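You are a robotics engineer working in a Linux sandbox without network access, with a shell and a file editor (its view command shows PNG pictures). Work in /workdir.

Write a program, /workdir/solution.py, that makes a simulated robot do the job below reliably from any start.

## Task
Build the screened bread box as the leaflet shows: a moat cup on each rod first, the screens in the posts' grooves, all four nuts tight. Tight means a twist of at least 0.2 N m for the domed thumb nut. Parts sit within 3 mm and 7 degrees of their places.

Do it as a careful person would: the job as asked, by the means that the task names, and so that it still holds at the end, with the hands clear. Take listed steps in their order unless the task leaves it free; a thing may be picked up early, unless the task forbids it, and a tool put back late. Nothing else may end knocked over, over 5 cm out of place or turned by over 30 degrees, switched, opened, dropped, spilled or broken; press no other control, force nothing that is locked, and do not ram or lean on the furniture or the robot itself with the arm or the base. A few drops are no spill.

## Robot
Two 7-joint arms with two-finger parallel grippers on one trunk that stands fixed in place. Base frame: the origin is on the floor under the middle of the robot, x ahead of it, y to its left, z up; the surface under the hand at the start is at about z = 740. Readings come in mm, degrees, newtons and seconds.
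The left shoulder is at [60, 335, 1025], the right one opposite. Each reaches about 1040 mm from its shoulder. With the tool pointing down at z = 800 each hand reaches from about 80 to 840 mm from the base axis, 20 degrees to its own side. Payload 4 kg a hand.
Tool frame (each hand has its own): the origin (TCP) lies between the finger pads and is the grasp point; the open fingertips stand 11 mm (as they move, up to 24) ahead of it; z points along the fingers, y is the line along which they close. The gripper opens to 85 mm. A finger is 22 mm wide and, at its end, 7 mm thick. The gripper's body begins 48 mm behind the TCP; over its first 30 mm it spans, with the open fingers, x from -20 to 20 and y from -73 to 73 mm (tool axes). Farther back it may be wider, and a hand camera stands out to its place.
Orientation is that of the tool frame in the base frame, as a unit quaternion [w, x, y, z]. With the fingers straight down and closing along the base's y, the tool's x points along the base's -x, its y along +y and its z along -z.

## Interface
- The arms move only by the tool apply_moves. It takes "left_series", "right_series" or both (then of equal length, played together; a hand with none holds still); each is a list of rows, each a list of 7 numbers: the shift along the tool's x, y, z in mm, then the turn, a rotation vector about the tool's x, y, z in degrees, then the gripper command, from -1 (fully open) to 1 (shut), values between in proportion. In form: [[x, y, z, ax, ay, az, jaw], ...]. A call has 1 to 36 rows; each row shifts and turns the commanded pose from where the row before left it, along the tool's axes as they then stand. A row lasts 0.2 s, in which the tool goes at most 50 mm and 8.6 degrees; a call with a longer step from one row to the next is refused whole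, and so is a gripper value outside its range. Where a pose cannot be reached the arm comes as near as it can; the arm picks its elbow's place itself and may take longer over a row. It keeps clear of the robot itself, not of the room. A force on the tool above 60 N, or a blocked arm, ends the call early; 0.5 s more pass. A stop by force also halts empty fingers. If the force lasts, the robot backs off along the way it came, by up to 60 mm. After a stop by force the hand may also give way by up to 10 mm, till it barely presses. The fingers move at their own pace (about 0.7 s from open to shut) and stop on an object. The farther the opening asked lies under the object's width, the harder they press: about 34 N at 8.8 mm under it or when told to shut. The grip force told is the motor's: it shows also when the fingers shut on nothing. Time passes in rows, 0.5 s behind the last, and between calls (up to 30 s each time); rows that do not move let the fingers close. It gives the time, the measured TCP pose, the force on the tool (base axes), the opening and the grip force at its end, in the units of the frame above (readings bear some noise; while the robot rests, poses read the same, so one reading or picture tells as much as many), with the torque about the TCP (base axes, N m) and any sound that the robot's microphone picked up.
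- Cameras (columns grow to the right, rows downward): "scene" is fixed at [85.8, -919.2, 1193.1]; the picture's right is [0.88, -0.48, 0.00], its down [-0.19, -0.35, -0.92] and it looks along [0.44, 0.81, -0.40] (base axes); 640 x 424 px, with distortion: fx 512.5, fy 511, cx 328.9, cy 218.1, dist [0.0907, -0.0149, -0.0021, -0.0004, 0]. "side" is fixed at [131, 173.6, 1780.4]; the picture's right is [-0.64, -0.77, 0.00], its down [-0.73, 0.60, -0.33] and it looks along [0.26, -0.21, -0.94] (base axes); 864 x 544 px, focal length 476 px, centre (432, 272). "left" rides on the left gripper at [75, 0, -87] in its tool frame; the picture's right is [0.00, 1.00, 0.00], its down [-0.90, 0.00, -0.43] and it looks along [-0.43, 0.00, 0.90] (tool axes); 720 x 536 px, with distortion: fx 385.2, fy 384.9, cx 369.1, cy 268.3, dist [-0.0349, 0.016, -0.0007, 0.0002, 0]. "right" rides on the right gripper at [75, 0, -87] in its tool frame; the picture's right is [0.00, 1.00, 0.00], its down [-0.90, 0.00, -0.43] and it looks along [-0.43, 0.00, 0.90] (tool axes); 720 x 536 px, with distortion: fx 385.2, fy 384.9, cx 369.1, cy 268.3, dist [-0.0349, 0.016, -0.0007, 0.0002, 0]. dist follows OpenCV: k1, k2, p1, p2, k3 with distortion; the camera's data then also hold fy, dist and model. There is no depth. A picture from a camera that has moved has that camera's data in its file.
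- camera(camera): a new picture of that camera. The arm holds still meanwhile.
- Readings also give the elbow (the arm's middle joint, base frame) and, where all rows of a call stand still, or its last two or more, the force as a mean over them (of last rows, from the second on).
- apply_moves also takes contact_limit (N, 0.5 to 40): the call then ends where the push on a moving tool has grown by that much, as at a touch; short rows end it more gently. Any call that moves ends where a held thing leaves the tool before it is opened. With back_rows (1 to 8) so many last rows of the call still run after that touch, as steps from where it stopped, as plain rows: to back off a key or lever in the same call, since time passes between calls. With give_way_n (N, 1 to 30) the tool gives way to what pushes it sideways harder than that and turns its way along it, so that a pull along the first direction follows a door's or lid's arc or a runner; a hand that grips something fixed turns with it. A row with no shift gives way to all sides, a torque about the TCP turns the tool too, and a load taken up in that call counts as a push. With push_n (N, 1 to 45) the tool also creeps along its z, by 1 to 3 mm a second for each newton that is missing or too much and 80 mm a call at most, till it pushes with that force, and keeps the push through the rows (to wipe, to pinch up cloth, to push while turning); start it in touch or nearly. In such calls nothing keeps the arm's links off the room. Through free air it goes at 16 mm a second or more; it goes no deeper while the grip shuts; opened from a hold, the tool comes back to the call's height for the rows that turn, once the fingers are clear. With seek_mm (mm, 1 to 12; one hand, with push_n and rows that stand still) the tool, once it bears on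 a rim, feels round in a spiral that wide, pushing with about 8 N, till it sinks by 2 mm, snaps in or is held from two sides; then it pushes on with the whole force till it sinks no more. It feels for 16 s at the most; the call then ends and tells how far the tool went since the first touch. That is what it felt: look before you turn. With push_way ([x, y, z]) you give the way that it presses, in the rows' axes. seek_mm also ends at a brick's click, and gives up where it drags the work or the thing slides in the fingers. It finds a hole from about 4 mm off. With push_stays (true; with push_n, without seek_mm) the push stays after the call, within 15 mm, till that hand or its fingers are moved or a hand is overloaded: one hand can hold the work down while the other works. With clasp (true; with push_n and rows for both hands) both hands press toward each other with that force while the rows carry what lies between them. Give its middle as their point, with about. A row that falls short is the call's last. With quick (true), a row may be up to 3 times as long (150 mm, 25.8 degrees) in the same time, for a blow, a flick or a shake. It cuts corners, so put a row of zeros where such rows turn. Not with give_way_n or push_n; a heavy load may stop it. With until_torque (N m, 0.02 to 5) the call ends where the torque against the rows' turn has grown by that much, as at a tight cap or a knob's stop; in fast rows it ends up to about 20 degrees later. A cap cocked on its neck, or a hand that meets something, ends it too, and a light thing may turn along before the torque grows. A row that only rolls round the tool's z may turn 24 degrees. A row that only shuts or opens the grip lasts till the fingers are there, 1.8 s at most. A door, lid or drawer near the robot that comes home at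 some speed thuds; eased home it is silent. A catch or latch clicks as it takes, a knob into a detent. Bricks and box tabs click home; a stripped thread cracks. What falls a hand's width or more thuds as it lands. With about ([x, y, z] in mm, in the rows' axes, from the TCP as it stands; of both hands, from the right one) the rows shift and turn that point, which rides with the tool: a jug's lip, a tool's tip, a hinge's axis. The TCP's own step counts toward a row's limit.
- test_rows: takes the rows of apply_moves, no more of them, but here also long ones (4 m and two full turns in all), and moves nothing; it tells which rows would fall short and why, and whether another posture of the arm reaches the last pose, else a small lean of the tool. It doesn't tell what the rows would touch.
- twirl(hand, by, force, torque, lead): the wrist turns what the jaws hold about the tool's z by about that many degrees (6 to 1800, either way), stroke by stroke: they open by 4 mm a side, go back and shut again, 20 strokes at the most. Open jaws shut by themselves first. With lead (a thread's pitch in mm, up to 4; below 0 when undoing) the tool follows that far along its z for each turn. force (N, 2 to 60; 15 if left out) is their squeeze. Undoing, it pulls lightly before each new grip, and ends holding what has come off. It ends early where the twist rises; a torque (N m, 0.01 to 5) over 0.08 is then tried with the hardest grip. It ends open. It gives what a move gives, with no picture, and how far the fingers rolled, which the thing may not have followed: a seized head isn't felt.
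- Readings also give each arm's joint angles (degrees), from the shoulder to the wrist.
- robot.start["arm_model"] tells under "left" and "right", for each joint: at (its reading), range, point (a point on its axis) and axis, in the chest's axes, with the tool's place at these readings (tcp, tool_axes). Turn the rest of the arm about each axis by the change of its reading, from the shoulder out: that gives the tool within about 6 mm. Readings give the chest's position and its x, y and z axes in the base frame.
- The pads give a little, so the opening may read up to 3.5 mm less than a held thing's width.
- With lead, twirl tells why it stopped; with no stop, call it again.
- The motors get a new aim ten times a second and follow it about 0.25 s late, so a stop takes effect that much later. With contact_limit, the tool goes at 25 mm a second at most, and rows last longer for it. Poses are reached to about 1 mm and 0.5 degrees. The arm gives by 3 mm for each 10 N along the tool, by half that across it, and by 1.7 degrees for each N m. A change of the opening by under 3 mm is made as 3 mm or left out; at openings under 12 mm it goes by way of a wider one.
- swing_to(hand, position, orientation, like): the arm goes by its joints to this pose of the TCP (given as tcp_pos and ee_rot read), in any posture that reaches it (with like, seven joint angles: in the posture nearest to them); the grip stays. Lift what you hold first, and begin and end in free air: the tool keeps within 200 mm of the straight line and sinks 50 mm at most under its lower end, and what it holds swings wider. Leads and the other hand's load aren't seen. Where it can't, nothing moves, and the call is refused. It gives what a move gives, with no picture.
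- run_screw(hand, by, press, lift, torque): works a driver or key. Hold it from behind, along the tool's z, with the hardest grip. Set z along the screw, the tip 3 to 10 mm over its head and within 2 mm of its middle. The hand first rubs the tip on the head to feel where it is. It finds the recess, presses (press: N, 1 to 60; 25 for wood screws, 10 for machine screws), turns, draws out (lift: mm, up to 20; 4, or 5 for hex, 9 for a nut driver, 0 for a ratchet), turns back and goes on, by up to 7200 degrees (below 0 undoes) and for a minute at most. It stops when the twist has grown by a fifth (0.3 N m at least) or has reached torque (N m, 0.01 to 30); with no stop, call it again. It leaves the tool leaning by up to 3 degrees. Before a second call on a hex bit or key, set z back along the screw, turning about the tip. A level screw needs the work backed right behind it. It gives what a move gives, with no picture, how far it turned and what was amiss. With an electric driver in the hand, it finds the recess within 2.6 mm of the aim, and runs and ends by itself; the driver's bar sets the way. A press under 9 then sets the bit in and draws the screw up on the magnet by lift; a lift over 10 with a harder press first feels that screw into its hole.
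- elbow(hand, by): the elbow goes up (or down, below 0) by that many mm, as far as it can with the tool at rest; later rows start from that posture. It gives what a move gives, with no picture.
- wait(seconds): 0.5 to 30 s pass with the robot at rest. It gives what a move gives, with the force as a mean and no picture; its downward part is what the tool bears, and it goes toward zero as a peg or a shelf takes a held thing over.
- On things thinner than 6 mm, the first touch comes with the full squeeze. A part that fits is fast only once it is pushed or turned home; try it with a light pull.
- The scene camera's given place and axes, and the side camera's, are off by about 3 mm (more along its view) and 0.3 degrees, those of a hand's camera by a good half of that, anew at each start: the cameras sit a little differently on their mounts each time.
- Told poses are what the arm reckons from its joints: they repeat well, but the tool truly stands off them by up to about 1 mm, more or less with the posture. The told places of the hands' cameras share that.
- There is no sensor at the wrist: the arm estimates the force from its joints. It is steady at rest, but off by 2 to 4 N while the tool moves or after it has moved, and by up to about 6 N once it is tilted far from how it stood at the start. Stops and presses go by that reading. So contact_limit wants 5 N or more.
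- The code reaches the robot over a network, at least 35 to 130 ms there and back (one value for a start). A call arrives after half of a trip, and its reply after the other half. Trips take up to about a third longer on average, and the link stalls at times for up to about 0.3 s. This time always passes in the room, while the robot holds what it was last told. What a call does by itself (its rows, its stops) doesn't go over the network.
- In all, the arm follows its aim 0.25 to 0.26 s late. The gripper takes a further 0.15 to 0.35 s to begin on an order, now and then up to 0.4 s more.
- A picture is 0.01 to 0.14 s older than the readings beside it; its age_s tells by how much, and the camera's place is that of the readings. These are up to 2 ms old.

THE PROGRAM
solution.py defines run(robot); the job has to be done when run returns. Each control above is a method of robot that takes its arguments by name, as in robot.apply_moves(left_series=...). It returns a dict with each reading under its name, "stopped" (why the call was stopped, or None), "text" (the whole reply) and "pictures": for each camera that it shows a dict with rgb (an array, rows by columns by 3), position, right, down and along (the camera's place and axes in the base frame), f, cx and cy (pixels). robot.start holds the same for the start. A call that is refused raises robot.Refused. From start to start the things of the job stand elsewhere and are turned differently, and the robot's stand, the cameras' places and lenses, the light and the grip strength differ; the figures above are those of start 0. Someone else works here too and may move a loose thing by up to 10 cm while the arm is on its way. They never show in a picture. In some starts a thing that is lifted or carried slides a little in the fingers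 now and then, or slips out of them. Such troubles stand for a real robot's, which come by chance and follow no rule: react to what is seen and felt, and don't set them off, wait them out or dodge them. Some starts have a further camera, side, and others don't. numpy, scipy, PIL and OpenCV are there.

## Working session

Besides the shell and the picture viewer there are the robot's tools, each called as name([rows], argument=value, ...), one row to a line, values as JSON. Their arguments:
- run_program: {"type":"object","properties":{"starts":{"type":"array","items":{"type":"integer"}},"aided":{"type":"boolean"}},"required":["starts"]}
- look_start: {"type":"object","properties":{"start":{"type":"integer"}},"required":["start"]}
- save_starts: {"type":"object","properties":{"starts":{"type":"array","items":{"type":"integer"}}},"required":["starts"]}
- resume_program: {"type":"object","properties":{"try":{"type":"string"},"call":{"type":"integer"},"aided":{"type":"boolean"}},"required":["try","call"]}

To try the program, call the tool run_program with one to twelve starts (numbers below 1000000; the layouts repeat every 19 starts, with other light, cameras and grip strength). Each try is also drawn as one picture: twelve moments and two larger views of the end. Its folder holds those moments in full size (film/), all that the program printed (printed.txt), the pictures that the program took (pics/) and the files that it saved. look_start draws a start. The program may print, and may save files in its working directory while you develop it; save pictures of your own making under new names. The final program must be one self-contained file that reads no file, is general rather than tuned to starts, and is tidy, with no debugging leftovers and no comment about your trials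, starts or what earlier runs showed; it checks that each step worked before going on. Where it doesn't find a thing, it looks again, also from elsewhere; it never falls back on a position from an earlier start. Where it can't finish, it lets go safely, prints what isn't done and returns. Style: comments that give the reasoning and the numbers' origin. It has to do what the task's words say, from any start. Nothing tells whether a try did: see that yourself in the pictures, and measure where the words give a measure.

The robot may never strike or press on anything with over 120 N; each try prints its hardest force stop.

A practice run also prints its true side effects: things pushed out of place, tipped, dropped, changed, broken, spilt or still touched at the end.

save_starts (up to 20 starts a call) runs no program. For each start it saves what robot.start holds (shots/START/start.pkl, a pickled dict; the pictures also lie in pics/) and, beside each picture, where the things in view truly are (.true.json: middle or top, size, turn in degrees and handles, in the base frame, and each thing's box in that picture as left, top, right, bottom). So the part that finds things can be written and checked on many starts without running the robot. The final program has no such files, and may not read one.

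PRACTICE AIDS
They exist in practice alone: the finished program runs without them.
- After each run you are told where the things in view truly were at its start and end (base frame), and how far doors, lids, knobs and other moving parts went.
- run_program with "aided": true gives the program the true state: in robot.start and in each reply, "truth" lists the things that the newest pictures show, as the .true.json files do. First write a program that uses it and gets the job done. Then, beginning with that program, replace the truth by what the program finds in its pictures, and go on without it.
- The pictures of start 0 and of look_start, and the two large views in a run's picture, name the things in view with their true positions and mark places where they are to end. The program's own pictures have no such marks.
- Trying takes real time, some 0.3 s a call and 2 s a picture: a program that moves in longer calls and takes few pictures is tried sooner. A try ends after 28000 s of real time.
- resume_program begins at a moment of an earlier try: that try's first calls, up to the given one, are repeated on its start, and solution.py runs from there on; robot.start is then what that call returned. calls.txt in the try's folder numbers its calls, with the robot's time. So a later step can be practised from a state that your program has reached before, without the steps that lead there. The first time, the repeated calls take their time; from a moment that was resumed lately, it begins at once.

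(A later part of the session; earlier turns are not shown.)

```bash
cd /workdir; cat src/c_arm.py src/f_plan.py
```

```text
# ------------------------------------------------------------------ the robot

CAMERA = frame((75, 0, -87), Y, np.array([-0.4309, 0, 0.9024]))   # in the tool frame, as told
HOME = np.array([-25.0, 12, 0, 80, 0, 88, 0])   # joints: hand high, drawn in, off to its own side
SHUT, FULL_OPENING = 0.0, 85.0
TOOL_SPREAD = np.diag([0.6] * 3 + [0.08] * 3)     # told: poses are off by up to about 1 mm
MOUNT_SPREAD = np.diag([2.0] * 3 + [0.25] * 3)    # told: a good half of 3 mm and 0.3 degrees
TRUNK, NECK = box((-200, 110), 230, (0, 1000)), box((-150, 50), 50, (1000, 1800))


def fingertip(opening):
    """How far the fingertips stand ahead of the TCP. They swing on 57 mm links: the told
    11 mm when open, 24 mm when nearly shut."""
    return np.sqrt(57 ** 2 - (opening / 2 - 5.4) ** 2) - 32.7


def finger_boxes(opening):
    tip, half = fingertip(opening), opening / 2
    boxes = []
    for s in 1, -1:
        boxes += [box(11, (s * half, s * (half + 7)), (tip - 37, tip)),
                  box(11, (s * half, s * (half + 12)), (tip - 37, tip - 8))]
    return np.array(boxes)


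def linkage_boxes(opening):
    """Knuckles and finger links: told sizes, and outlines measured in pictures of the hand."""
    tip, half, knuckle = fingertip(opening), opening / 2, 63 + opening / 8.5
    boxes = [box(20, knuckle, (-78, -56)), box(20, knuckle - 8, (-56, -48))]
    for s in 1, -1:
        boxes += [box(19, (s * (half + 1), s * (half + 22)), (tip - 56, tip - 37)),
                  beam((0, s * (half + 22), tip - 45), (0, s * (knuckle - 6), -55), 14, 8)]
    return np.array(boxes)


BODY = np.array([box(38, 38, (-170, -78)), box(44, 44, (-350, -170)),               # gripper, wrist
                 box((62, 106), 16, (-115, -76)), box((38, 75), 16, (-128, -98)),   # camera, bracket
                 box((-53, -28), 18, (-120, -78)), box((0, 85), 45, (-170, -133))])  # plug, housing


def hand_boxes(opening):
    return np.concatenate([finger_boxes(opening), linkage_boxes(opening), BODY])


class Chain:
    """The joints of one arm, reckoned for many postures at once."""

    def __init__(self, model, chest):
        self.at = np.array(model['at'], float)
        self.range = np.array(model['range'], float)
        self.points = moved(chest, np.array(model['point'], float))
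        self.axes = unit(np.array(model['axis'], float)) @ chest[:3, :3].T
        x, _, z = np.array(model['tool_axes'], float)
        self.tool = chest @ frame(model['tcp'], x, z)

    def forward(self, joints):
        """The tool's poses, and the points and axes of the joints."""
        angles = np.radians(joints - self.at)[:, :, None, None]
        pose = np.tile(np.eye(4), (len(joints), 1, 1))
        points, axes = np.empty((2, len(joints), 7, 3))
        for k, (point, axis) in enumerate(zip(self.points, self.axes)):
            points[:, k] = pose[:, :3, :3] @ point + pose[:, :3, 3]
            axes[:, k] = pose[:, :3, :3] @ axis
            cross = np.cross(np.eye(3), axis)
            pose[:, :3, :3] = pose[:, :3, :3] @ (np.eye(3) + np.sin(angles[:, k]) * cross
                                                 + (1 - np.cos(angles[:, k])) * (cross @ cross))
            pose[:, :3, 3] = points[:, k] - pose[:, :3, :3] @ point
        return pose @ self.tool, points, axes

    def toward(self, joints, goal, damping=1e-3):
        """One least-motion step toward the goal, which is how the arm's own controller moves,
        and the miss before it (mm; a radian counts as 300 mm)."""
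        pose, points, axes = self.forward(joints)
        spin = Rotation.from_matrix(goal[:3, :3] @ pose[:, :3, :3].transpose(0, 2, 1)).as_rotvec()
        miss = np.concatenate([(goal[:3, 3] - pose[:, :3, 3]) / 300, spin], 1)
        columns = np.concatenate([np.cross(axes, pose[:, None, :3, 3] - points) / 300, axes], 2)
        square = columns.transpose(0, 2, 1) @ columns + damping * np.eye(6)
        step = (columns @ np.linalg.solve(square, miss[..., None]))[..., 0]
        step /= np.maximum(1, 2 * abs(step).max(1, keepdims=True))
        return joints + np.degrees(step), 300 * np.linalg.norm(miss, axis=1)

    def ease(self, joints):
        """Degrees left to the nearest joint limit, or to the upright upper arm, near which
        the shoulder would have to spin."""
        room = np.minimum(joints - self.range[:, 0], self.range[:, 1] - joints).min(-1)
        return np.minimum(room, joints[..., 1] + 3)

    def postures(self, goal):
        """A spread of postures for a pose, with shoulder and wrist bent the same way as at
        home, so that a swing between any two needs no flip."""
        low, high = (-100, 10, -130, 60, -90, 40, -170), (70, 80, 130, 110, 90, 100, 170)
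        joints = np.random.default_rng(0).uniform(low, high, (70, 7))
        for damping in [3e-2] * 10 + [1e-4] * 10:
            joints, miss = self.toward(joints, goal, damping)
        joints = wrap(joints)
        return joints[(miss < 1) & (self.ease(joints) > 3) & (joints[:, 5] > 0) & (abs(joints[:, 0]) < 125)]

    def follow(self, joints, poses):
        """The postures that the arm would pass along the poses, and the least ease on the way."""
        trace, ease = [], self.ease(joints)
        for goal in poses:
            for _ in range(3):
                joints, miss = self.toward(joints, goal)
            ease = np.minimum(ease, np.where(miss < 2, self.ease(joints), -miss))
            trace.append(joints)
        return np.array(trace), ease

    def links(self, joints):
        """Forearm and upper arm (its outer two thirds) as boxes 90 mm thick."""
        _, points, _ = self.forward(joints)
        shoulder, elbow, wrist = points[:, 1], points[:, 3], points[:, 5]
        return np.stack([beam(elbow, wrist, 45, 45), beam((2 * shoulder + elbow) / 3, elbow, 45, 45)], 1)


class Arm:
    """One arm: its readings, its moves and its camera."""

    def __init__(self, robot, name, state):
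        self.robot, self.name, self.state = robot, name, state
        x, _, z = np.array(state['chest axes'], float)
        self.chain = Chain(state['arm_model'][name], frame(state['chest position'], x, z))
        self.side = 1 if name == 'left' else -1
        self.aim = self.pose             # where the present command holds the tool, on average
        self.opening = self.width        # the commanded opening
        self.link = self.last_seen = Link(self.pose, TOOL_SPREAD)   # the true pose, as pictures tell it
        self.mount = Link(CAMERA, MOUNT_SPREAD)
        self.other = None
        # The room that the parked arm takes, with 30 mm to spare.
        self.parked = np.concatenate([placed(self.chain.forward(HOME[None])[0][0], hand_boxes(FULL_OPENING)),
                                      self.chain.links(HOME[None])[0]])
        self.parked[:, 4] += 30

    @property
    def pose(self):
        w, x, y, z = self.state[self.name + '_ee_rot']
        pose = shift(*self.state[self.name + '_tcp_pos'])
        pose[:3, :3] = Rotation.from_quat([x, y, z, w]).as_matrix()
        return pose

    @property
    def joints(self):
        return np.array(self.state[self.name + '_joint angles'], float)

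    @property
    def width(self):
        return min(self.state[self.name + '_width'], FULL_OPENING)

    def boxes(self):
        return np.concatenate([placed(self.link.pose, hand_boxes(self.width)),
                               self.chain.links(self.joints[None])[0]])

    def holds(self, width):
        """Whether something that thick is between the shut fingers; the pads give a little."""
        return self.opening == SHUT and -3.5 < self.width - width < 2.5

    def call(self, control, **arguments):
        before, reply = self.pose, getattr(self.robot, control)(**arguments)
        self.state.update(reply)
        self.link = Link(self.link.pose @ inv(before) @ self.pose, TOOL_SPREAD)
        return reply['stopped']

    def look(self):
        picture = self.robot.camera(camera=self.name)['pictures'][self.name]
        # The camera's place is told more finely than the tool's.
        told, last = frame(picture['position'], picture['right'], picture['along']) @ inv(CAMERA), self.last_seen
        self.link = self.last_seen = Link(told, TOOL_SPREAD)
        if np.linalg.norm(difference(told, last.expected)) < 40:     # near by, it is off by the same
            self.link.pose = last.pose @ inv(last.expected) @ told
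        return Shot(picture, self)

    def aim_for(self, pose):
        """What to command so that the tool truly comes to a pose near by."""
        return self.pose @ inv(self.link.pose) @ pose

    def move(self, *goals, opening=None, mm=40, degrees=8, **limits):
        """Goes straight from goal to goal. Returns why it stopped early, or None."""
        if opening is not None:
            self.opening = opening
        poses = [self.aim]
        for goal in goals:
            poses += steps(poses[-1], goal, mm, degrees)
        rows = [[*map(float, difference(inv(a) @ b, np.eye(4))), 1 - 2 * float(self.opening) / FULL_OPENING]
                for a, b in zip(poses, poses[1:])]
        for first in range(0, len(rows), 36):
            stopped = self.call('apply_moves', **{self.name + '_series': rows[first:first + 36]}, **limits)
            if stopped:
                self.aim = self.pose
                if 'line' in stopped:    # the commanded pose stays on the rows' line
                    fine = [p for a, b in zip(poses, poses[1:]) for p in steps(a, b, 0.2, 0.2)]
                    self.aim = fine[nearest(fine, self.aim)]
                return stopped
        arrived = np.linalg.norm(difference(self.pose, poses[-1])) < 6
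        self.aim = poses[-1] if arrived else self.pose
        return None

    def go(self, *goals, **options):
        """A move through free air, which has to arrive."""
        stopped = self.move(*goals, **options)
        miss = difference(self.pose, goals[-1])
        if stopped or np.linalg.norm(miss[:3]) > 6 or np.linalg.norm(miss[3:]) > 3:
            raise Trouble(f'the {self.name} hand did not arrive: {stopped or miss.round(1)}')
        # Each move ends about 0.4 mm off at random; a miss well beyond that is there to stay.
        self.aim = nudged(goals[-1], miss * np.where(abs(miss) > 1.3, 1, 0.3))

    def follow(self, route, force):
        """Goes slowly along a route close to things. A touch of that force is trouble."""
        for pose, opening in route:
            self.go(pose, opening=opening, mm=8, degrees=2, contact_limit=force)

    def grip(self, opening):
        self.move(self.aim, opening=opening)

    def feel(self):
        """Feels round on a rim for the hole, and pushes down into it."""
        self.call('apply_moves', **{self.name + '_series': [[0, 0, 0, 0, 0, 0, 1]] * 3},
                  push_n=8, seek_mm=3, push_way=(-self.pose[2, :3]).tolist())
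        self.aim = self.pose

    def swing(self, joints):
        """Goes by the joints to a posture; in two halves where the whole swing is refused."""
        goal = self.chain.forward(joints[None])[0][0]
        x, y, z, w = map(float, Rotation.from_matrix(goal[:3, :3]).as_quat())
        try:
            stopped = self.call('swing_to', hand=self.name, position=goal[:3, 3].tolist(),
                                orientation=[w, x, y, z], like=joints.tolist())
        except self.robot.Refused as refusal:
            if abs(joints - self.joints).max() < 25:
                raise Trouble(f'the {self.name} arm cannot swing: {refusal}')
            self.swing((self.joints + joints) / 2)
            return self.swing(joints)
        self.aim = self.pose if stopped else goal
        if stopped:
            raise Trouble(f'the {self.name} arm was stopped in a swing: {stopped}')


# ------------------------------------------------------------------ planning

SWING_GAP = 12       # the least room for a swing, whose path is known only roughly


def raised(pose, z):
    return at_height(pose, max(pose[2, 3], z))


def along(poses, mm, degrees):
    return [poses[0]] + [pose for a, b in zip(poses, poses[1:]) for pose in steps(a, b, mm, degrees)]


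# A route is a list of (tool pose, opening). These are the routes for a grip and a pose of its part.

def taking(grip, pose):
    route = [(pose @ tool, opening) for tool, opening in grip.take]
    return [(raised(route[0][0], HIGH), route[0][1]), *route, (raised(pose, OVER_RODS) @ grip.hold, SHUT)]


def leaving(grip, pose):
    route = [(pose @ tool, opening) for tool, opening in grip.leave]
    return [*route, (raised(route[-1][0], HIGH), route[-1][1])]


def placing(grip, pose, short=0.0):
    return [(over @ grip.hold, grip.width) for over in (raised(pose, OVER_RODS), shift(z=short) @ pose)] \
        + leaving(grip, pose)


def giving(grip, pose):
    return [(pose @ grip.hold, 36), (pose @ grip.hold @ shift(z=-60), 36)]


def receiving(grip, pose):
    return giving(grip, pose)[::-1]


def carrying(start, end, long_way):
    """Poses from start to end at the height of the higher one, turning the short way round or the long."""
    first, last = raised(start, end[2, 3]), raised(end, start[2, 3])
    change = difference(last, first)
    if long_way:
        change[3:] -= 360 * unit(change[3:])
    return [start] + [nudged(first, change * k / 6) for k in range(7)] + [end]


def room(route, obstacles):
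    """The least gap of the hand along a route. The fingers have to work close to things, so 5 mm
    are added to theirs, and the table (the first obstacle) is left out."""
    least = np.inf
    for (a, _), (b, opening) in zip(route, route[1:]):
        boxes = placed(along([a, b], 20, 15), hand_boxes(opening))
        least = min(least, clearance(boxes[:, :4], obstacles[1:], 20).min() + 5,
                    clearance(boxes[:, 4:], obstacles, 20).min())
    return least


def strain(arm, poses):
    """A quick guess at how awkward poses are: by how far the wrist, 310 mm behind the TCP, is out
    of its easy range from the shoulder or over on the other arm's side, and by how far the hand
    points back at the shoulder."""
    poses = np.array(poses)
    wrist = poses[:, :3, 3] - 310 * poses[:, :3, 2]
    reach, across = wrist - arm.chain.points[1], np.maximum(30 - arm.side * wrist[:, 1], 0)
    distance = np.linalg.norm(reach, axis=1)
    backward = -(unit(reach) * poses[:, :3, 2]).sum(1)
    return (np.maximum(abs(distance - 540) - 130, 0) / 6 + across / 25 + np.maximum(backward - 0.3, 0) * 30).max()


def swing_room(arm, start, end, obstacles):
    joints = np.linspace(start, end, int(abs(end - start).max() / 2) + 2)
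    hand = placed(arm.chain.forward(joints)[0], hand_boxes(arm.opening))
    return min(clearance(hand, obstacles).min(), clearance(arm.chain.links(joints), obstacles).min())


def posture_for(arm, poses, obstacles):
    """The posture at the first pose, open to a swing from home, from which the arm gets through
    all the poses best, and the degrees that it then has to spare."""
    joints = arm.chain.postures(poses[0])
    if len(joints):
        trace, ease = arm.chain.follow(joints, along(poses, 40, 8))
        for k in np.argsort(-np.minimum(ease, 30) + abs(joints - arm.joints).max(1) / 40)[:5]:
            if ease[k] > 0 and clearance(arm.chain.links(trace[::2, k]), obstacles).min() > 10 \
                    and swing_room(arm, HOME, joints[k], obstacles) > SWING_GAP:
                return joints[k], ease[k]
    return None, -np.inf


# A part's way has one leg, or several where it is handed over. An end of a leg has the hand's
# route, the part's pose, and the obstacles. spin is the share of that pose which only tells
# apart turns that look alike.
End = collections.namedtuple('End', 'route pose obstacles spin part seat cost', defaults=(np.eye(4), None, None, 0))
Leg = collections.namedtuple('Leg', 'arm grip origin goal long_way joints worth')


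def plan_leg(arms, grips, origins, goals, doubts):
    """The best leg from one of the origins to one of the goals, or None. doubts counts the
    troubles that each arm has had with each grip."""
    def options(grip, ends):
        for end in ends:
            route = end.route(grip, end.pose)
            poses = [pose for pose, _ in route]
            costs = {arm: strain(arm, poses) for arm in arms}
            gap = room(route, end.obstacles) if min(costs.values()) < 25 else 0
            if gap > 2:
                yield end, poses, {arm: cost + end.cost + 10 - min(gap, 15) / 1.5 for arm, cost in costs.items()}

    ranked = []
    for grip in grips:
        takes = list(options(grip, origins))
        places = takes and list(options(grip, goals))
        for (origin, take, take_cost), (goal, place, place_cost) in itertools.product(takes, places):
            angle = np.degrees(np.arccos(np.clip((np.sum(take[-1][:3, :3] * place[0][:3, :3]) - 1) / 2, -1, 1)))
            for arm, long_way in itertools.product(arms, {False, angle > 110 and tilt_of(goal.pose) < 1}):
                cost = grip.cost + 5 * doubts[arm, grip] + take_cost[arm] + place_cost[arm]
                ranked.append((cost + abs(360 * long_way - angle) / 40, (arm, grip, origin, goal, long_way), take, place))
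    ranked.sort(key=lambda entry: entry[0])

    known = {}

    def reachable(arm, poses):
        if (arm, id(poses)) not in known:
            joints = arm.chain.postures(poses[0])
            known[arm, id(poses)] = clearance(placed(poses, BODY), arm.other.parked).min() > 0 \
                and len(joints) and arm.chain.follow(joints, along(poses, 40, 8))[1].max() > 3
        return known[arm, id(poses)]

    best, tries = None, collections.Counter()
    for cost, choice, take, place in ranked:
        arm, grip, origin, goal, long_way = choice
        keys = (arm, id(take)), (arm, id(place))
        if best and 5 - cost < best.worth or tries.total() > 400:
            break
        # Few tries with each take and each place leave time for quite other ways.
        if max(tries[key] for key in keys) >= 3 or not (reachable(arm, take) and reachable(arm, place)):
            continue
        tries.update(keys)
        carry, load = carrying(take[-1], place[0], long_way), origin.part.shape.boxes
        gaps = clearance(placed(along(carry, 30, 10) @ inv(grip.hold), load), goal.obstacles)
        if room([(pose, grip.width) for pose in carry], goal.obstacles) < 8 or gaps.min() < min(8, *gaps[[0, -1]]) - 1:
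            continue
        around = np.concatenate([origin.obstacles, placed(origin.pose, load), arm.other.parked])
        joints, ease = posture_for(arm, take + carry + place, around)
        worth = min(ease, 15) / 3 - cost
        if ease > 3 and (best is None or worth > best.worth):
            best = Leg(*choice, joints, worth)
    return best


def station(yaw):
    """Where a board is handed over: above all else, and far enough out for the two wrists, which
    are nearer to the shoulders when the hands meet at a right angle than when they face each other."""
    return upright((760 if yaw % 90 else 600, 0, 1140), yaw)


def after_giving(leg):
    """The origins for the other hand, which takes the part over at the end of a leg."""
    arm, grip, part = leg.arm, leg.grip, leg.origin.part
    take, hold = [pose for pose, _ in leg.origin.route(grip, leg.origin.pose)], leg.goal.pose @ grip.hold
    trace, _ = arm.chain.follow(leg.joints[None], along(take + carrying(take[-1], hold, leg.long_way), 40, 8))
    obstacles = np.concatenate([leg.goal.obstacles, placed(hold, hand_boxes(36)), arm.chain.links(trace[-1])[0]])
    return [End(receiving, leg.goal.pose @ spin, obstacles, spin, part) for spin in part.shape.spins]


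def plan_way(arms, step, origins, goals, doubts):
    """The fewest legs that bring a part to a seat, or None. A level hand cannot turn a board by
    a quarter, so a board may pass from hand to hand, once or twice."""
    stations = [[End(giving, station(yaw) @ spin, goals[0].obstacles) for spin in step.shape.spins]
                for yaw in range(0, step.shape.period, 45) if step in BOARDS]
    fronts = [([], [arm], origins) for arm in arms] if stations else [([], arms, origins)]
    for handovers in range(3):
        ways = [legs + [plan_leg(hands, step.grips, ends, goals, doubts)] for legs, hands, ends in fronts]
        ways = [legs for legs in ways if legs[-1]]
        if ways or handovers == 2:
            return max(ways, key=lambda legs: sum(leg.worth for leg in legs), default=None)
        onward = [(legs, plan_leg(hands, step.grips, ends, meeting, doubts))
                  for legs, hands, ends in fronts for meeting in stations]
        fronts = [(legs + [leg], [leg.arm.other], after_giving(leg)) for legs, leg in onward if leg]


STROKE_ROW = 7.2     # degrees; a row may turn by 8.6


def stroking(nut_pose, grip, sweep):
    """The hand's poses in one stroke that turns a nut clockwise. They keep the height of a nut
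    2 mm over its seat, and the pads are long enough for all the others."""
    return [at_height(nut_pose, TABLE + NUT_SEAT + 2) @ turn(Z, -angle) @ grip.hold
            for angle in np.arange(0, sweep + 1, STROKE_ROW)]


def plan_strokes(arms, nut, obstacles, doubts):
    """The arm and its posture, and the grip, spin and sweep for tightening a nut. A stroke turns
    the nut's star by whole points, so that the pads always meet it alike."""
    ranked = []
    for grip, spin, sweep in itertools.product(NUTS.grips, NUT.spins, (108, 72)):
        poses = stroking(upright(nut.pose[:3, 3], yaw_of(nut.pose)) @ spin, grip, sweep)[::5]
        poses = [raised(poses[0], HIGH + 10), *poses, *poses[::-1]]
        gap = room([(pose, 38) for pose in poses], obstacles)
        ranked += [(grip.cost * 2 + 5 * doubts[arm, grip] + strain(arm, poses) - min(gap, 15) / 1.5 - sweep / 12,
                    poses, arm, (grip, spin, sweep)) for arm in arms if gap > 3]
    found = []
    for cost, poses, arm, stroke in sorted(ranked, key=lambda entry: entry[0])[:80]:
        joints, ease = posture_for(arm, poses, np.concatenate([obstacles, arm.other.parked]))
        if ease > 4 and clearance(placed(poses, BODY), arm.other.parked).min() > 0:
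            found.append((min(ease, 20) / 2 - cost, (arm, joints, *stroke)))
        if len(found) == 8:
            break
    if not found:
        raise Trouble('no hand finds room to turn a nut')
    return max(found, key=lambda entry: entry[0])[1]


def viewpoint(helper, points, blind, elevations, screening, obstacles):
    """A posture from which the helper's camera sees the points well, and sees them across the
    directions blind, along which other views tell little."""
    middle, ranked = points.mean(0), []
    size = np.linalg.norm(points - middle, axis=1).max()
    for bearing, elevation, extra in itertools.product(range(0, 360, 15), elevations, (0, 70)):
        # The camera looks 25.5 degrees off the tool. The points go 10 degrees off the picture's
        # middle, away from the fingers.
        tool = downward(bearing, 90 - elevation - 15.5)
        sight = turn(Z, bearing)[:3, :3] @ (np.cos(np.radians(elevation)), 0, -np.sin(np.radians(elevation)))
        eye = middle - sight * (190 + size + extra)
        tool = shift(*eye) @ tool @ shift(*-CAMERA[:3, 3])
        cost = strain(helper, [tool])
        if cost < 16 and clearance(placed([tool], hand_boxes(FULL_OPENING)), obstacles)[0] > 30:
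            shown = 1 - hidden(eye, points, screening).mean()
            ranked.append((shown * np.prod(1 - (blind @ sight) ** 2) - extra / 500 - cost / 50, tool))
    for _, tool in sorted(ranked, key=lambda entry: -entry[0])[:25]:
        joints, _ = posture_for(helper, [tool], obstacles)
        if joints is not None:
            return joints
    return None
```

```bash
cd /workdir; cat src/d_sight.py
```

```text
# ------------------------------------------------------------------ measuring in pictures

# Range of hue (degrees), range of saturation and least value, wide enough for the cameras' casts.
COLOURS = {'wood': ((8, 29), (0.22, 1), 0.1), 'pine': ((28, 41), (0.3, 0.62), 0.5),
           'brass': ((30, 70), (0.4, 1), 0.1), 'teal': ((172, 210), (0.2, 1), 0.05),
           'card': ((10, 72), (0, 0.25), 0.3), 'table': ((50, 145), (0.07, 0.3), 0.3)}
TABLE_TINT = np.array([0.89, 1, 0.86])     # red, green and blue of the table top, mean of many cameras


def coloured(rgb, colour):
    hue, saturation, value = cv2.split(cv2.cvtColor(rgb, cv2.COLOR_RGB2HSV))
    (low, high), (pale, deep), dark = COLOURS[colour]
    return (hue > low) & (hue < high) & (saturation >= pale) & (saturation <= deep) & (value > dark)


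def spread_of(shifts, turns, pivot=np.eye(4)):
    """By how much a pose may be off: the standard deviations of shifts along the axes of a pivot
    frame and of turns about them. Each column is one such motion, in the pose's own frame."""
    axes, lever = pivot[:3, :3], np.cross(np.eye(3), pivot[:3, 3])
    motions = np.block([[axes, np.radians(lever @ axes)], [np.zeros((3, 3)), axes]])
    return motions * np.r_[np.broadcast_to(shifts, 3), np.broadcast_to(turns, 3)]


def sliding(shape, mm, degrees):
    """The spread of a thing on its support. A cup's turn cannot be seen."""
    rise, roll, slope = shape.rocking
    return spread_of((mm, mm, rise), (roll, slope, degrees if shape.period else 0.01))


class Link:
    """A pose relative to the link before it in a chain, with where it is expected and its spread."""

    def __init__(self, pose, spread):
        self.pose, self.expected, self.spread = pose, pose, spread


def chained(links):
    """The pose of each link of a chain in the base frame."""
    return list(itertools.accumulate((link.pose for link in links), np.matmul))


class Thing:
    """A thing that lies on the table, sits on another thing, or is held by an arm."""

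    def __init__(self, shape, pose, spread, carrier=None):
        self.shape, self.link, self.carrier = shape, Link(pose, spread), carrier

    def links(self, shot=None):
        if self.carrier is None:
            return [self.link]
        held_then = shot is not None and self.carrier in shot.tools
        return [shot.tools[self.carrier] if held_then else self.carrier.link, self.link]

    @property
    def pose(self):
        return chained(self.links())[-1]

    def boxes(self, shot=None):
        return placed(chained(self.links(shot))[-1], self.shape.boxes)


class Shot:
    """A hand camera's picture, with the arms as they stood."""

    def __init__(self, picture, arm):
        self.focal = np.array([picture['f'], picture['fy']])
        self.centre, self.distortion = np.array([picture['cx'], picture['cy']]), picture['dist']
        self.tools = {each: each.link for each in (arm, arm.other)}
        self.links = [arm.link, arm.mount]
        self.arms = np.concatenate([placed(arm.link.pose, hand_boxes(arm.width)[:-len(BODY)]), arm.other.boxes()])
        self.rgb = picture['rgb']
        # The lens blurs light, not pixel values: only with the gamma undone do edges lie true.
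        self.light = cv2.GaussianBlur((self.rgb.astype(np.float32) / 255) ** 2.2, (0, 0), 0.6)

    @property
    def pose(self):
        return chained(self.links)[-1]

    def project(self, points):
        """Pixels of points, and whether they lie in the picture."""
        local = moved(inv(self.pose), points)
        xy = np.clip(local[..., :2] / np.maximum(local[..., 2:], 1), -2, 2)
        k1, k2, p1, p2, k3 = self.distortion
        r2 = (xy ** 2).sum(-1, keepdims=True)
        xy = xy * (1 + r2 * (k1 + r2 * (k2 + r2 * k3)) + 2 * xy @ [[p2], [p1]]) + r2 * [p2, p1]
        pixels = xy * self.focal + self.centre
        inside = (pixels > 3) & (pixels < np.array(self.rgb.shape[1::-1]) - 4)
        return pixels, inside.all(-1) & (local[..., 2] > 20)

    def colour_at(self, colour, points):
        """For a grid of points: whether the picture has the colour there, and whether it shows them."""
        rgb = cv2.GaussianBlur(self.rgb, (3, 3), 0).astype(np.float32) / 255
        table = rgb[coloured(rgb, 'table')][::20]
        if len(table) > 1000:        # the table top serves to take out the camera's colour cast
            rgb *= TABLE_TINT / np.median(table / table[:, 1:2], 0)
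        mask = coloured(rgb, colour)
        pixels, inside = self.project(points)
        coarse = points[::6, ::6]
        free = ~hidden(self.pose[:3, 3], coarse.reshape(-1, 3), self.arms).reshape(coarse.shape[:2])
        shown = inside & free.repeat(6, 0).repeat(6, 1)[:len(points), :points.shape[1]]
        return sample(mask.astype(np.float32), pixels) * shown, shown


def sample(image, pixels):
    return cv2.remap(image, pixels.astype(np.float32), None, cv2.INTER_LINEAR, borderMode=cv2.BORDER_REPLICATE)


class Sighting:
    """The edges of one thing that should show in one shot, and for each of their samples the
    strongest edges that the picture has within reach (pixels) across it."""

    def __init__(self, thing, shot, screening, reach):
        links, camera = thing.links(shot), shot.pose
        pose, eye = chained(links)[-1], camera[:3, 3]
        edges = placed(pose, thing.shape.edges)
        facing = (edges[:, 2:4] @ (eye - edges[:, 0])[..., None])[..., 0] > 0
        keep = np.where(edges[:, 4, 0] > 0, facing[:, 0] != facing[:, 1], facing.any(1))
        keep[keep] = shot.project(edges[keep, 0])[1]
        keep[keep] = ~hidden(eye, edges[keep, 0], screening)
        points, ways = edges[keep, 0], edges[keep, 1]
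        self.thing, self.shot, self.index, self.count = thing, shot, np.flatnonzero(keep), len(points)
        if not self.count:
            return
        self.pixels = shot.project(points)[0]
        run = shot.project(points + ways)[0] - self.pixels
        along, self.pixels_per_mm = unit(run), np.linalg.norm(run, axis=1).max()
        self.across = along[:, ::-1] * (1, -1)
        # Samples that crowd within 4 pixels, or lie on an inner crease, count for less.
        self.share = np.minimum(np.linalg.norm(run, axis=1) * 0.7, 1) * np.where(facing[keep].all(1), 0.5, 1)
        self.offsets, self.strengths = self.peaks(along, reach)

        # How each sample moves across its edge (pixels) with each link of the two chains.
        slope = np.column_stack([((shot.project(points + 0.1 * axis)[0] - self.pixels) * self.across).sum(1)
                                 for axis in (X, Y, Z)]) * 10
        self.slopes = {}
        for sign, chain in (1, links), (-1, shot.links):
            for link, at in zip(chain, chained(chain)):
                block = np.hstack([slope @ at[:3, :3], np.radians(np.cross(points - at[:3, 3], slope)) @ at[:3, :3]])
                self.slopes[link] = self.slopes.get(link, 0) + sign * block

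    def peaks(self, along, reach):
        ticks = np.arange(-reach - 1, reach + 1.1, 0.5)
        line = self.pixels[:, None] + ticks[:, None] * self.across[:, None]
        strips = [sample(self.shot.light, line + side * along[:, None]) for side in (-1.5, 0, 1.5)]
        mean = sum(strips) / 3
        rise = np.linalg.norm(mean[:, 2:] - mean[:, :-2], axis=2)
        slant = np.linalg.norm(strips[2] - strips[0], axis=2)[:, 2:-2] / 3
        left, middle, right = rise[:, :-2], rise[:, 1:-1], rise[:, 2:]
        power = np.where((middle > left) & (middle >= right), np.maximum(middle - 1.5 * slant, 0), 0)
        where = ticks[2:-2] + 0.25 * (left - right) / np.minimum(left - 2 * middle + right, -1e-6)
        power *= 9 * (mean[:, 2:-2].mean(2) + 0.003) ** -0.75       # so that edges in shade count alike
        best = np.argsort(-power, axis=1)[:, :2 + int(reach) // 2]
        power = np.take_along_axis(power, best, 1)
        return np.take_along_axis(where, best, 1), power ** 2 / (power ** 2 + 1)   # grain gives about 0.25

    def pull(self, moves, blur):
        """For samples moved by so many pixels: how well each sits on an edge, and where that is."""
        weights = self.strengths * np.exp(-0.5 * ((self.offsets - moves[..., None]) / blur) ** 2)
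        return weights.max(-1), (weights * self.offsets).sum(-1) / (weights.sum(-1) + 1e-9)


def sightings(things, shots, others, reach):
    found = []
    for shot in shots:
        screening = np.concatenate([shot.arms, solid({*things, *others}, shot)])
        found += [Sighting(thing, shot, screening, reach) for thing in things]
    return [each for each in found if each.count > 3]


def agreement(seen):
    """The share of the edges in view that the pictures bear out."""
    total = sum(each.share.sum() for each in seen)
    return sum(each.share @ each.pull(np.zeros(1), 1.0)[0] for each in seen) / (total + 3)


def evidence(seen, thing=None):
    """How many edge samples, of all or of one thing, are borne out beyond chance. A few don't count."""
    return sum(each.share @ (each.pull(np.zeros(1), 1.0)[0] - each.thing.shape.chance)
               for each in seen if thing in (None, each.thing)) - 3


def top_evidence(seen):
    """The same for the top outline alone, which shows a post's grooves far better than its sides do."""
    return sum(each.share * each.thing.shape.edges[each.index, 4, 1] @ (each.pull(np.zeros(1), 1.0)[0] - 0.4)
               for each in seen)


def step_link(link, change):
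    link.pose = link.pose @ nudged(np.eye(4), change)


def search(link, things, shots, others, spread):
    """Moves a link to where the things' edges match best, within about spread."""
    seen = sightings(things, shots, others, 18)
    if not seen:
        return
    slopes = [each.slopes[link] @ spread for each in seen]
    tries = np.random.default_rng(0).normal(size=(300, 6)) * np.linspace(0, 1.3, 300)[:, None]
    for blur, kept in (2.5, 40), (2.0, 20), (1.5, 20), (1.2, 10), (1.0, 10), (0.8, 1):
        normal, pull, score = np.eye(6), 0, -0.5 * (tries ** 2).sum(1)
        for each, slope in zip(seen, slopes):
            match, target = each.pull(tries @ slope.T, blur)
            weight = each.share * match / (match + 0.1)
            normal = normal + (weight[:, None] * slope.T) @ slope
            pull, score = pull + (weight * target) @ slope, score + match @ each.share
        tries = np.linalg.solve(normal, pull[..., None])[np.argsort(-score)[:kept], :, 0]
    step_link(link, spread @ tries[0])


def relocate(link, things, shots, others, spread, guesses=()):
    """A search from where the link was last seen, from where it is expected, and from any further
    guesses. As long as the match is poor, it starts again from farther off."""
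    starts = [link.pose, *guesses] + [link.expected] * int(np.linalg.norm(difference(link.pose, link.expected)) > 2)
    jumps = np.random.default_rng(0).normal(size=(14, 6)) @ spread.T
    farther = [link.pose @ nudged(np.eye(4), jump * min(k / 3, 2.5)) for k, jump in enumerate(jumps, 1)]
    results = []
    for link.pose in starts + farther:
        search(link, things, shots, others, spread)
        seen = sightings(things, shots, others, 3)
        results.append((evidence(seen), agreement(seen), link.pose))
        _, match, link.pose = max(results, key=lambda result: result[0])
        if len(results) >= len(starts) and match > 0.45:
            return


def fit(things, shots, others=(), blurs=(1.5, 1.0, 0.7)):
    """Adjusts things, tools and camera mounts together so that the things' edges fall on the
    pictures' edges, each within its spread. Returns the sightings as they then are."""
    for blur in blurs:
        seen = sightings(things, shots, others, 2 + 2 * blur)
        links = list(dict.fromkeys(link for each in seen for link in each.slopes))
        if not links:
            return seen
        columns = [np.concatenate([6 * links.index(link) + np.arange(6) for link in each.slopes]) for each in seen]
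        slopes = [np.hstack(list(each.slopes.values())) for each in seen]
        stiffness = block_diag(*(inv(link.spread @ link.spread.T) for link in links))
        back = np.concatenate([difference(inv(link.pose) @ link.expected, np.eye(4)) for link in links])
        change = np.zeros(len(back))
        for _ in range(4):
            normal, pull = stiffness.copy(), stiffness @ back
            for each, slope, column in zip(seen, slopes, columns):
                match, target = each.pull(slope @ change[column], blur)
                weight = each.share * match / (match + 0.1)     # a sample is good to about a pixel
                normal[np.ix_(column, column)] += (weight * slope.T) @ slope
                pull[column] += (weight * target) @ slope
            change = np.linalg.solve(normal, pull)
        for link, part in zip(links, change.reshape(-1, 6)):
            step_link(link, part)
    return sightings(things, shots, others, 3)


# ------------------------------------------------------------------ finding things

def colour_map(colour, z, shots, middle, reach, step):
    """A level grid, and the share of the shots that have the colour at each of its points.
    The shots agree only on what truly lies at that height."""
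    xs, ys = (np.arange(m - r, m + r, step) for m, r in zip(middle, np.broadcast_to(reach, 2)))
    grid = np.stack(np.meshgrid(xs, ys, [z], indexing='ij'), -1)[:, :, 0]
    votes, views = np.sum([shot.colour_at(colour, grid) for shot in shots], 0, dtype=np.float32)
    return grid, votes / (views + 0.5)


def spot(shape, foot, shots, middle, reach, count):
    """The likeliest rough poses of an upright thing, by its patch of colour, with their scores."""
    colour, length, width, height = shape.patch
    step, band = (3, 12) if width > 30 else (1.5, 5)
    grid, shares = colour_map(colour, foot + height, shots, middle, np.add(reach, length), step)

    def outside(x, y, yaw):
        c, s = np.cos(np.radians(yaw)), np.sin(np.radians(yaw))
        square = np.maximum(abs(c * x + s * y) - length, abs(c * y - s * x) - width)
        return np.hypot(x, y) - length if shape.round else square

    half = int((1.5 * length + band) / step)
    x, y = np.mgrid[-half:half + 1, -half:half + 1] * step
    best, yaws = np.full((2, *shares.shape), -1, np.float32)
    for yaw in [0] if shape.round else np.arange(0, 90 if length == width else 180, min(100 / length, 10)):
        out = outside(x, y, yaw)
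        inner, outer = (out < 0) & (out > -2 * band), (out > 0) & (out < band)
        score = cv2.filter2D(shares, -1, inner / inner.sum() - outer / outer.sum(), borderType=cv2.BORDER_CONSTANT)
        yaws[score > best], best = yaw, np.maximum(best, score)
    found = []
    while len(found) < count and best.max() > 0.15:
        peak = np.unravel_index(best.argmax(), best.shape)
        found.append((upright(grid[peak] - height * Z, yaws[peak]), best[peak]))
        best[outside(*(grid - grid[peak])[..., :2].transpose(2, 0, 1), yaws[peak]) < 6] = -1
    return found


def settle(thing, mm):
    """Expects a thing to stand level where it was last seen, give or take so many mm."""
    link = thing.link
    level = upright((*link.pose[:2, 3], link.expected[2, 3]), yaw_of(link.pose))
    link.expected = link.pose if thing.shape is FALLEN_POST else level
    link.spread = sliding(thing.shape, mm, 50 * mm / thing.shape.patch[1])


def tell_apart(thing, shots, others):
    """Of the poses in which a thing that stands free looks much the same, keeps the best match."""
    start, ranked = thing.link.pose, []
    score = top_evidence if thing.shape is POST else evidence
    for change in thing.shape.lookalikes:
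        thing.link.pose = start @ change
        search(thing.link, [thing], shots, others, sliding(thing.shape, 2, min(66 / thing.shape.patch[1], 10)))
        ranked.append((score(sightings([thing], shots, others, 3)), thing.link.pose))
    thing.link.pose = max(ranked, key=lambda entry: entry[0])[1]


def find(shape, foot, shots, others, middle, reach, count=1, fixtures=()):
    """Up to count things of a shape that rest at the height foot, clear of others and of fixtures."""
    _, length, width, _ = shape.patch
    rough, ranked = sliding(shape, 2.5, min(100 / length, 8)), []
    rough[0, 0] = max(2.5, length / 12)          # the patch tells least about the long way
    taken = np.concatenate([solid(others), *fixtures])
    for pose, colour in spot(shape, foot, shots, middle, reach, 2 * count + 12) if count else []:
        for change in shape.lookalikes if shape is FALLEN_POST else [np.eye(4)]:
            thing = Thing(shape, pose @ change, rough)
            if clearance(thing.boxes()[None], taken)[0] > -4:
                search(thing.link, [thing], shots, others, rough)
                ranked.append((colour * evidence(sightings([thing], shots, others, 3)), thing))
    found = []
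    for score, thing in sorted(ranked, key=lambda entry: -entry[0]):
        if score > 0 and len(found) < count and clearance(thing.boxes()[None], solid(found))[0] > -2:
            settle(thing, 5)
            found.append(thing)
    return found


def solid(things, shot=None):
    return np.concatenate([np.empty((0, 5, 3))] + [thing.boxes(shot) for thing in things])


def stands(shots, plinth):
    """Boxes for the two card stands behind the work, from where their bases begin. The taller
    one is 265 mm high and its top edge hangs 28 mm behind the front of its base."""
    x, y = plinth.pose[:2, 3]
    grid, shares = colour_map('card', TABLE + 3, shots, (x + 260, y), (170, 400), 5)
    bases = cv2.morphologyEx((shares > 0.45).astype(np.uint8), cv2.MORPH_OPEN, np.ones((3, 9), np.uint8))
    fronts = np.where(bases, grid[..., 0], np.inf).min(0).reshape(8, -1).min(1)
    # The outer strips go on beyond the table, where the room's floor has the colour of card.
    fronts[[0, -1]] = fronts[[1, -2]]
    fronts = np.minimum(fronts, np.median(fronts) + 20)
    return np.reshape([box((front + 15, front + 300), (y - 400 + 100 * k, y - 300 + 100 * k), (TABLE, TABLE + 275))
                       for k, front in enumerate(fronts) if np.isfinite(front)], (-1, 5, 3))


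def table_spots(shots, plinth):
    """Places in front of the work that have table top for 45 mm all round, small things apart."""
    x, y = plinth.pose[:2, 3]
    grid, shares = colour_map('table', TABLE, shots, (x - 150, y), (250, 440), 10)
    table = cv2.morphologyEx(np.pad(shares > 0.6, 9).astype(np.uint8), cv2.MORPH_CLOSE, np.ones((9, 9), np.uint8))
    inner = cv2.erode(table, np.ones((9, 9), np.uint8))[9:-9, 9:-9] > 0
    return grid[inner & (grid[..., 0] < x)]
```

```bash
cd /workdir; cat src/a_geo.py src/b_shapes.py; cat brief.sh ed.py
```

```text
"""Builds the screened bread box: cups, floor, posts, screens, roof, nuts.

Lengths are in mm and angles in degrees, in the base frame unless a comment says otherwise.
Every part goes the same way: find it, plan grip and path, look again from close by, take it,
line it up with its seat as both hand cameras see it, feel it down, let go, and look at the result.
"""
import collections
import functools
import itertools

import cv2
import numpy as np
from scipy.linalg import block_diag
from scipy.spatial.transform import Rotation

X, Y, Z = np.eye(3)


class Trouble(Exception):
    """A step did not work out; the text says what was seen or felt."""


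# ------------------------------------------------------------------ poses (4 x 4 matrices)

def shift(x=0.0, y=0.0, z=0.0):
    pose = np.eye(4)
    pose[:3, 3] = x, y, z
    return pose


def turn(axis, degrees=1.0):
    """The rotation by the rotation vector axis * degrees."""
    pose = np.eye(4)
    pose[:3, :3] = Rotation.from_rotvec(np.radians(np.multiply(axis, degrees))).as_matrix()
    return pose


def frame(origin, x, z):
    """The pose at origin whose z axis is z and whose x axis is as near to x as can be."""
    z = unit(z)
    y = unit(np.cross(z, x))
    pose = shift(*origin)
    pose[:3, :3] = np.column_stack([np.cross(y, z), y, z])
    return pose


def unit(v):
    return v / np.maximum(np.linalg.norm(v, axis=-1, keepdims=True), 1e-9)


def inv(pose):
    return np.linalg.inv(pose)


def moved(pose, points):
    return points @ pose[:3, :3].T + pose[:3, 3]


def upright(position, yaw):
    return shift(*position) @ turn(Z, yaw)


def downward(yaw, lean=0.0):
    """The tool pointing down, then leaning so that it points toward the bearing yaw.
    With a lean above 0 the hand camera is on the low side."""
    return turn(Z, yaw) @ turn(Y, 180 - lean)


def yaw_of(pose):
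    return np.degrees(np.arctan2(pose[1, 0], pose[0, 0]))


def tilt_of(pose):
    return np.degrees(np.arccos(np.clip(pose[2, 2], -1, 1)))


def wrap(angle, period=360):
    return (angle + period / 2) % period - period / 2


def at_height(pose, z):
    return shift(z=z - pose[2, 3]) @ pose


def difference(pose, other):
    """The shift and the rotation vector (base axes) that lead from other to pose."""
    spin = Rotation.from_matrix(pose[:3, :3] @ other[:3, :3].T).as_rotvec(degrees=True)
    return np.r_[pose[:3, 3] - other[:3, 3], spin]


def nudged(pose, change):
    """The reverse of difference: pose, shifted and turned about its own origin."""
    result = turn(change[3:]) @ pose
    result[:3, 3] = pose[:3, 3] + change[:3]
    return result


def nearest(poses, pose):
    """The index of the nearest of some poses; a degree counts as a mm."""
    return int(np.argmin([np.linalg.norm(difference(each, pose)) for each in poses]))


def steps(start, end, mm, degrees):
    """Poses on the straight way from start to end, at most mm and degrees apart."""
    change = difference(end, start)
    count = int(max(np.linalg.norm(change[:3]) / mm, np.linalg.norm(change[3:]) / degrees)) + 1
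    return [nudged(start, change * k / count) for k in range(1, count + 1)]


# ------------------------------------------------------------------ boxes
# A box is a 5 x 3 array: its middle, its three axes and its half sizes.

def box(x, y, z):
    """The box that spans the given ranges; a single number stands for plus and minus it."""
    ranges = np.array([(-r, r) if np.isscalar(r) else r for r in (x, y, z)], float)
    return np.vstack([ranges.mean(1), np.eye(3), abs(ranges[:, 1] - ranges[:, 0]) / 2])


def beam(a, b, half_width, half_depth):
    """The box along the line from a to b."""
    a, b = np.asarray(a, float), np.asarray(b, float)
    along = unit(b - a)
    across = unit(np.cross(along, np.cross(X + 1e-3 * Y, along)))
    size = np.broadcast_arrays(half_width, half_depth, np.linalg.norm(b - a, axis=-1) / 2)
    return np.stack([(a + b) / 2, across, np.cross(along, across), along, np.stack(size, -1)], -2)


def placed(poses, boxes):
    """The boxes carried to a pose, or to each of many."""
    poses, boxes = np.asarray(poses)[..., None, :, :], np.asarray(boxes)
    result = boxes @ np.swapaxes(poses[..., :3, :3], -1, -2)
    result[..., 0, :] += poses[..., :3, 3]
    result[..., 4, :] = boxes[:, 4]
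    return result


def clearance(moving, fixed, cap=40.0):
    """For each set of boxes in moving, the least gap to a fixed box (separating axis test)."""
    flat = moving.reshape(-1, 5, 3)
    local = np.einsum('kij,nkj->nki', fixed[:, 1:4], flat[:, None, 0] - fixed[:, 0])
    apart = np.linalg.norm(np.maximum(abs(local) - fixed[:, 4], 0), axis=2)
    i, k = np.nonzero(apart - np.linalg.norm(flat[:, 4], axis=1)[:, None] < cap)
    a, b = flat[i], fixed[k]
    crossed = np.cross(a[:, 1:4, None], b[:, None, 1:4]).reshape(-1, 9, 3)
    axes = np.concatenate([a[:, 1:4], b[:, 1:4], unit(crossed)], 1)
    gap = abs(axes @ (a[:, 0] - b[:, 0])[..., None])
    for each in a, b:
        gap -= abs(axes @ each[:, 1:4].transpose(0, 2, 1)) @ each[:, 4, :, None]
    gap[np.linalg.norm(axes, axis=2) < 0.5] = -cap       # parallel edges give no axis
    least = np.full(len(flat), cap)
    np.minimum.at(least, i, gap.max((1, 2), initial=-cap))
    return least.reshape(moving.shape[:-2]).min(-1)


def hidden(eye, points, boxes):
    """Which points have a box between themselves and the eye. The boxes count as a little
    smaller than they are, so that none hides the edges on its own near side."""
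    start = np.einsum('kij,kj->ki', boxes[:, 1:4], eye - boxes[:, 0])
    way = np.einsum('kij,nj->nki', boxes[:, 1:4], points - eye) + 1e-9
    half = np.copysign(np.maximum(boxes[:, 4] - 0.15, 0), way)
    enter, leave = ((-half - start) / way).max(2), ((half - start) / way).min(2)
    return ((enter < leave) & (enter < 1) & (leave > 0.1)).any(1)


# ------------------------------------------------------------------ the kit
# Sizes were measured in hand camera pictures. A part's origin is the middle of its underside.

TABLE = 740.0
ROD_TIP, PLINTH_TOP = 181.0, 16.0                       # over the table
RODS = np.array([(90.0, 70), (90, -70), (-90, -70), (-90, 70)])
PITCH = 1.0                                              # of the rods' thread
TIGHT = 0.2                                              # N m, as the task says
SIDE_BY_SIDE = turn(X, 90)                               # lays a prism's axis along y


def rectangle(x, y):
    return np.array([(x, y), (-x, y), (-x, -y), (x, -y)], float)


def circle(radius, middle=(0, 0)):
    count = 12 if radius < 5 else 32
    angles = np.arange(count) * 2 * np.pi / count
    return middle + radius / np.cos(np.pi / count) * np.column_stack([np.cos(angles), np.sin(angles)])


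def prism(outline, low, high, parts='top foot sides', pose=np.eye(4), spacing=2.5):
    """Samples along the edges of an upright prism; a hole has its outline clockwise.
    A sample is a 5 x 3 array: the point, the edge's direction, the normals of the two faces that
    meet there, and flags (an edge of a round side shows only as its contour; the top outline)."""
    corners = np.column_stack([outline, np.zeros(len(outline))])
    ahead = np.roll(corners, -1, 0)
    normals = np.cross(unit(ahead - corners), Z)
    edges = []
    for a, b, normal, before in zip(corners, ahead, normals, np.roll(normals, 1, 0)):
        if 'top' in parts:
            edges.append((a + high * Z, b + high * Z, Z, normal, (0, 1, 0)))
        if 'foot' in parts:
            edges.append((a + low * Z, b + low * Z, -Z, normal, (0, 0, 0)))
        if 'sides' in parts:
            edges.append((a + low * Z, a + high * Z, before, normal, (before @ normal > 0.5, 0, 0)))
    samples = []
    for a, b, one, other, flags in edges:
        count = max(round(np.linalg.norm(b - a) / spacing), 1)
        samples += [(a + (b - a) * (k + 0.5) / count, unit(b - a), one, other, flags) for k in range(count)]
    return placed(pose, np.array(samples, float))


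def star(outer, inner, points):
    """A star outline with notches on the y axis."""
    angles = np.pi / 2 + np.arange(2 * points) * np.pi / points
    return np.tile([inner, outer], points)[:, None] * np.column_stack([np.cos(angles), np.sin(angles)])


def dome(radius, low, high):
    """Samples like those of a prism, for the contour of half an ellipsoid."""
    def at(longitude, latitude):
        ball = moved(turn(Z, longitude) @ turn(Y, -latitude), X)
        return ball * (radius, radius, high - low) + low * Z, unit(ball / (radius, radius, high - low))

    samples = []
    for a, b in itertools.product(range(0, 360, 12), range(8, 88, 16)):
        for p, q in (6, 0), (0, 8):          # the edges toward the next facet round, and the next one up
            run = at(a + p + q, b + q + p)[0] - at(a + p - q, b + q - p)[0]
            samples.append((at(a + p, b + q)[0], unit(run), at(a, b)[1], at(a + 2 * p, b + 2 * q)[1], (1, 0, 0)))
    return np.array(samples, float)


def disc_boxes(radius, heights):
    """Boxes that together make the octagon inside a cylinder."""
    bar = box(radius * np.cos(np.pi / 8), radius * np.sin(np.pi / 8), heights)[None]
    return [placed(turn(Z, 45 * k), bar)[0] for k in range(4)]


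def holes(height):
    return [prism(circle(3.8, rod)[::-1], 0, height, 'top') for rod in RODS]


class Shape:
    """A kind of thing: the edges to measure it by, boxes for what it hides and blocks, and the
    turn about its z axis after which it looks the same (0 for a round thing). It is first
    spotted by a patch of colour: (colour, half length, half width, height) of a top face.
    chance is the share of its edges that a wrong guess may match; right ones match twice that.
    lookalikes are changes of its pose after which its patch looks much the same, and rocking
    tells by how much it may rest higher, and turned about its x and y axes."""

    def __init__(self, name, period, patch, edges, boxes, chance=0.27, lookalikes=(), rocking=(0.3, 0.1, 0.1)):
        self.name, self.period, self.patch, self.chance = name, period, patch, chance
        self.lookalikes, self.rocking = [np.eye(4), *lookalikes], rocking
        self.edges, self.boxes = np.concatenate(edges), np.array(boxes)
        self.height = (self.boxes[:, 0, 2] + self.boxes[:, 4, 2]).max()
        self.round = period < 90         # it fits its seat however it is turned
        self.spins = [turn(Z, angle) for angle in range(0, 360, period or 15)]


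def screen_shape(name, half):
    """A screen has a frame 10.6 mm wide, and may lean in its slot of the rack."""
    window = shift(z=51.7) @ SIDE_BY_SIDE
    return Shape(name, 180, ('pine', half, 3, 104),
                 [prism(rectangle(half, 3), 0, 104, spacing=4),
                  prism(rectangle(half - 10.6, 41.6)[::-1], -3, 3, 'top foot', window, 6)],
                 [box(half, 3, (0, 104))], lookalikes=[shift(10.6), shift(-10.6)], rocking=(0.3, 1.5, 0.1))


PLINTH = Shape('plinth', 180, ('wood', 118, 98, PLINTH_TOP),
               [prism(rectangle(117.5, 97.5), 1.2, 15.3, 'top foot', spacing=6)]
               + [prism(circle(2.8, rod), PLINTH_TOP, 180.5, 'top sides', spacing=5) for rod in RODS],
               [box(117.5, 97.5, (1.2, 15.3))]
               + [box((x - 2, x + 2), (y - 2, y + 2), (PLINTH_TOP, ROD_TIP)) for x, y in RODS])
CUP = Shape('cup', 0, ('teal', 23, 23, 16),
            [prism(circle(22.75), 0, 16.5), prism(circle(20)[::-1], 0, 16.5, 'top'),
             prism(circle(7.85), 4, 32.2, 'top sides'), prism(circle(3.5)[::-1], 0, 32.2, 'top')],
            disc_boxes(22.7, (0, 16.5)) + disc_boxes(7.8, (0, 32)))
FLOOR = Shape('floor board', 180, ('wood', 105, 85, 12),
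              [prism(rectangle(105, 85), 0.1, 12.7, 'top foot', spacing=6),
               prism(rectangle(101.5, 81.5)[::-1], 8, 12.7, 'top', spacing=6)] + holes(8),
              [box(105, 85, (0, 8))] + [box(105, (s * 81.5, s * 85), (8, 12.7)) for s in (1, -1)]
              + [box((s * 101.5, s * 105), 85, (8, 12.7)) for s in (1, -1)])
POST = Shape('post', 360, ('wood', 11, 11, 105),     # its grooves face its +x and +y
             [prism(np.array([(-11, -11), (11, -11), (11, -3.7), (6, -3.7), (6, 3.7), (11, 3.7), (11, 11),
                              (3.7, 11), (3.7, 6), (-3.7, 6), (-3.7, 11), (-11, 11)]), 0, 105),
              prism(circle(3.75)[::-1], 0, 105, 'top')],
             [box((-11, 6), (-11, 6), (0, 105)), box((3.7, 11), (3.7, 11), (0, 105)),
              box(11, (-11, -3.7), (0, 105)), box((-11, -3.7), 11, (0, 105))],
             chance=0.33, lookalikes=[turn(Z, angle) for angle in (90, 180, 270)])
FALLEN_POST = Shape('fallen post', 180, ('wood', 52, 11, 22),     # one of its ends may lie on something
                    [prism(rectangle(52.5, 11), 0, 22, spacing=3)], [box(52.5, 11, (0, 22))], chance=0.33,
                    lookalikes=[shift(z=0.9 * abs(slope)) @ turn(Y, slope) for slope in (10, -10, 20, -20)],
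                    rocking=(4, 5, 5))
LONG_SCREEN, SHORT_SCREEN = screen_shape('long screen', 83), screen_shape('short screen', 63)
ROOF = Shape('roof', 360, ('wood', 61, 46, 14),   # the hatch's knob lies toward its -y
             [prism(rectangle(105.3, 85.3), 0, 8, 'top foot', spacing=6),
              prism(rectangle(60.8, 45.8), 8, 14, 'top', spacing=6),
              prism(circle(7.1, (0, -28)), 14, 32, 'top')] + holes(8),
             [box(105, 85, (0, 8)), box(61, (-46, 54), (8, 14)), box(5, (-33, -23), (14, 32))],
             lookalikes=[turn(Z, 180)])
NUT = Shape('nut', 36, ('brass', 12.5, 12.5, 14),
            [prism(star(13, 11.8, 10), 4.8, 13.8, spacing=2), prism(circle(8.4), 0, 4.8, 'foot sides'),
             dome(11.4, 13.8, 19.5)],
            disc_boxes(12.2, (4.8, 13.8)) + disc_boxes(8.4, (0, 17)), chance=0.17)
#!/bin/sh
# brief.sh run [pattern]
grep -E "${2:- (way|down|seated|STOP|refused|stroke|nut|no viewpoint|trouble) }" runs/$1/notes.txt | awk '{ $2=""; $4=""; print }' | sed -e 's/stopped=stopped in row \([0-9]*\) ([a-z]* hand): the force on the[a-z ]*/row\1 /' -e 's/  */ /g' -e 's/stopped=None//' | cut -c1-${W:-130}
def sub(f,a,b,n=1):
    f='/workdir/src/'+f if '.py' in f and '/' not in f else f
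    s=open(f).read(); assert s.count(a)==n,(f,a,s.count(a)); open(f,'w').write(s.replace(a,b))
def between(f,a,b,new):
    f='/workdir/src/'+f; s=open(f).read(); i=s.index(a); j=s.index(b,i+1) if b else len(s); open(f,'w').write(s[:i]+new+s[j:])
```

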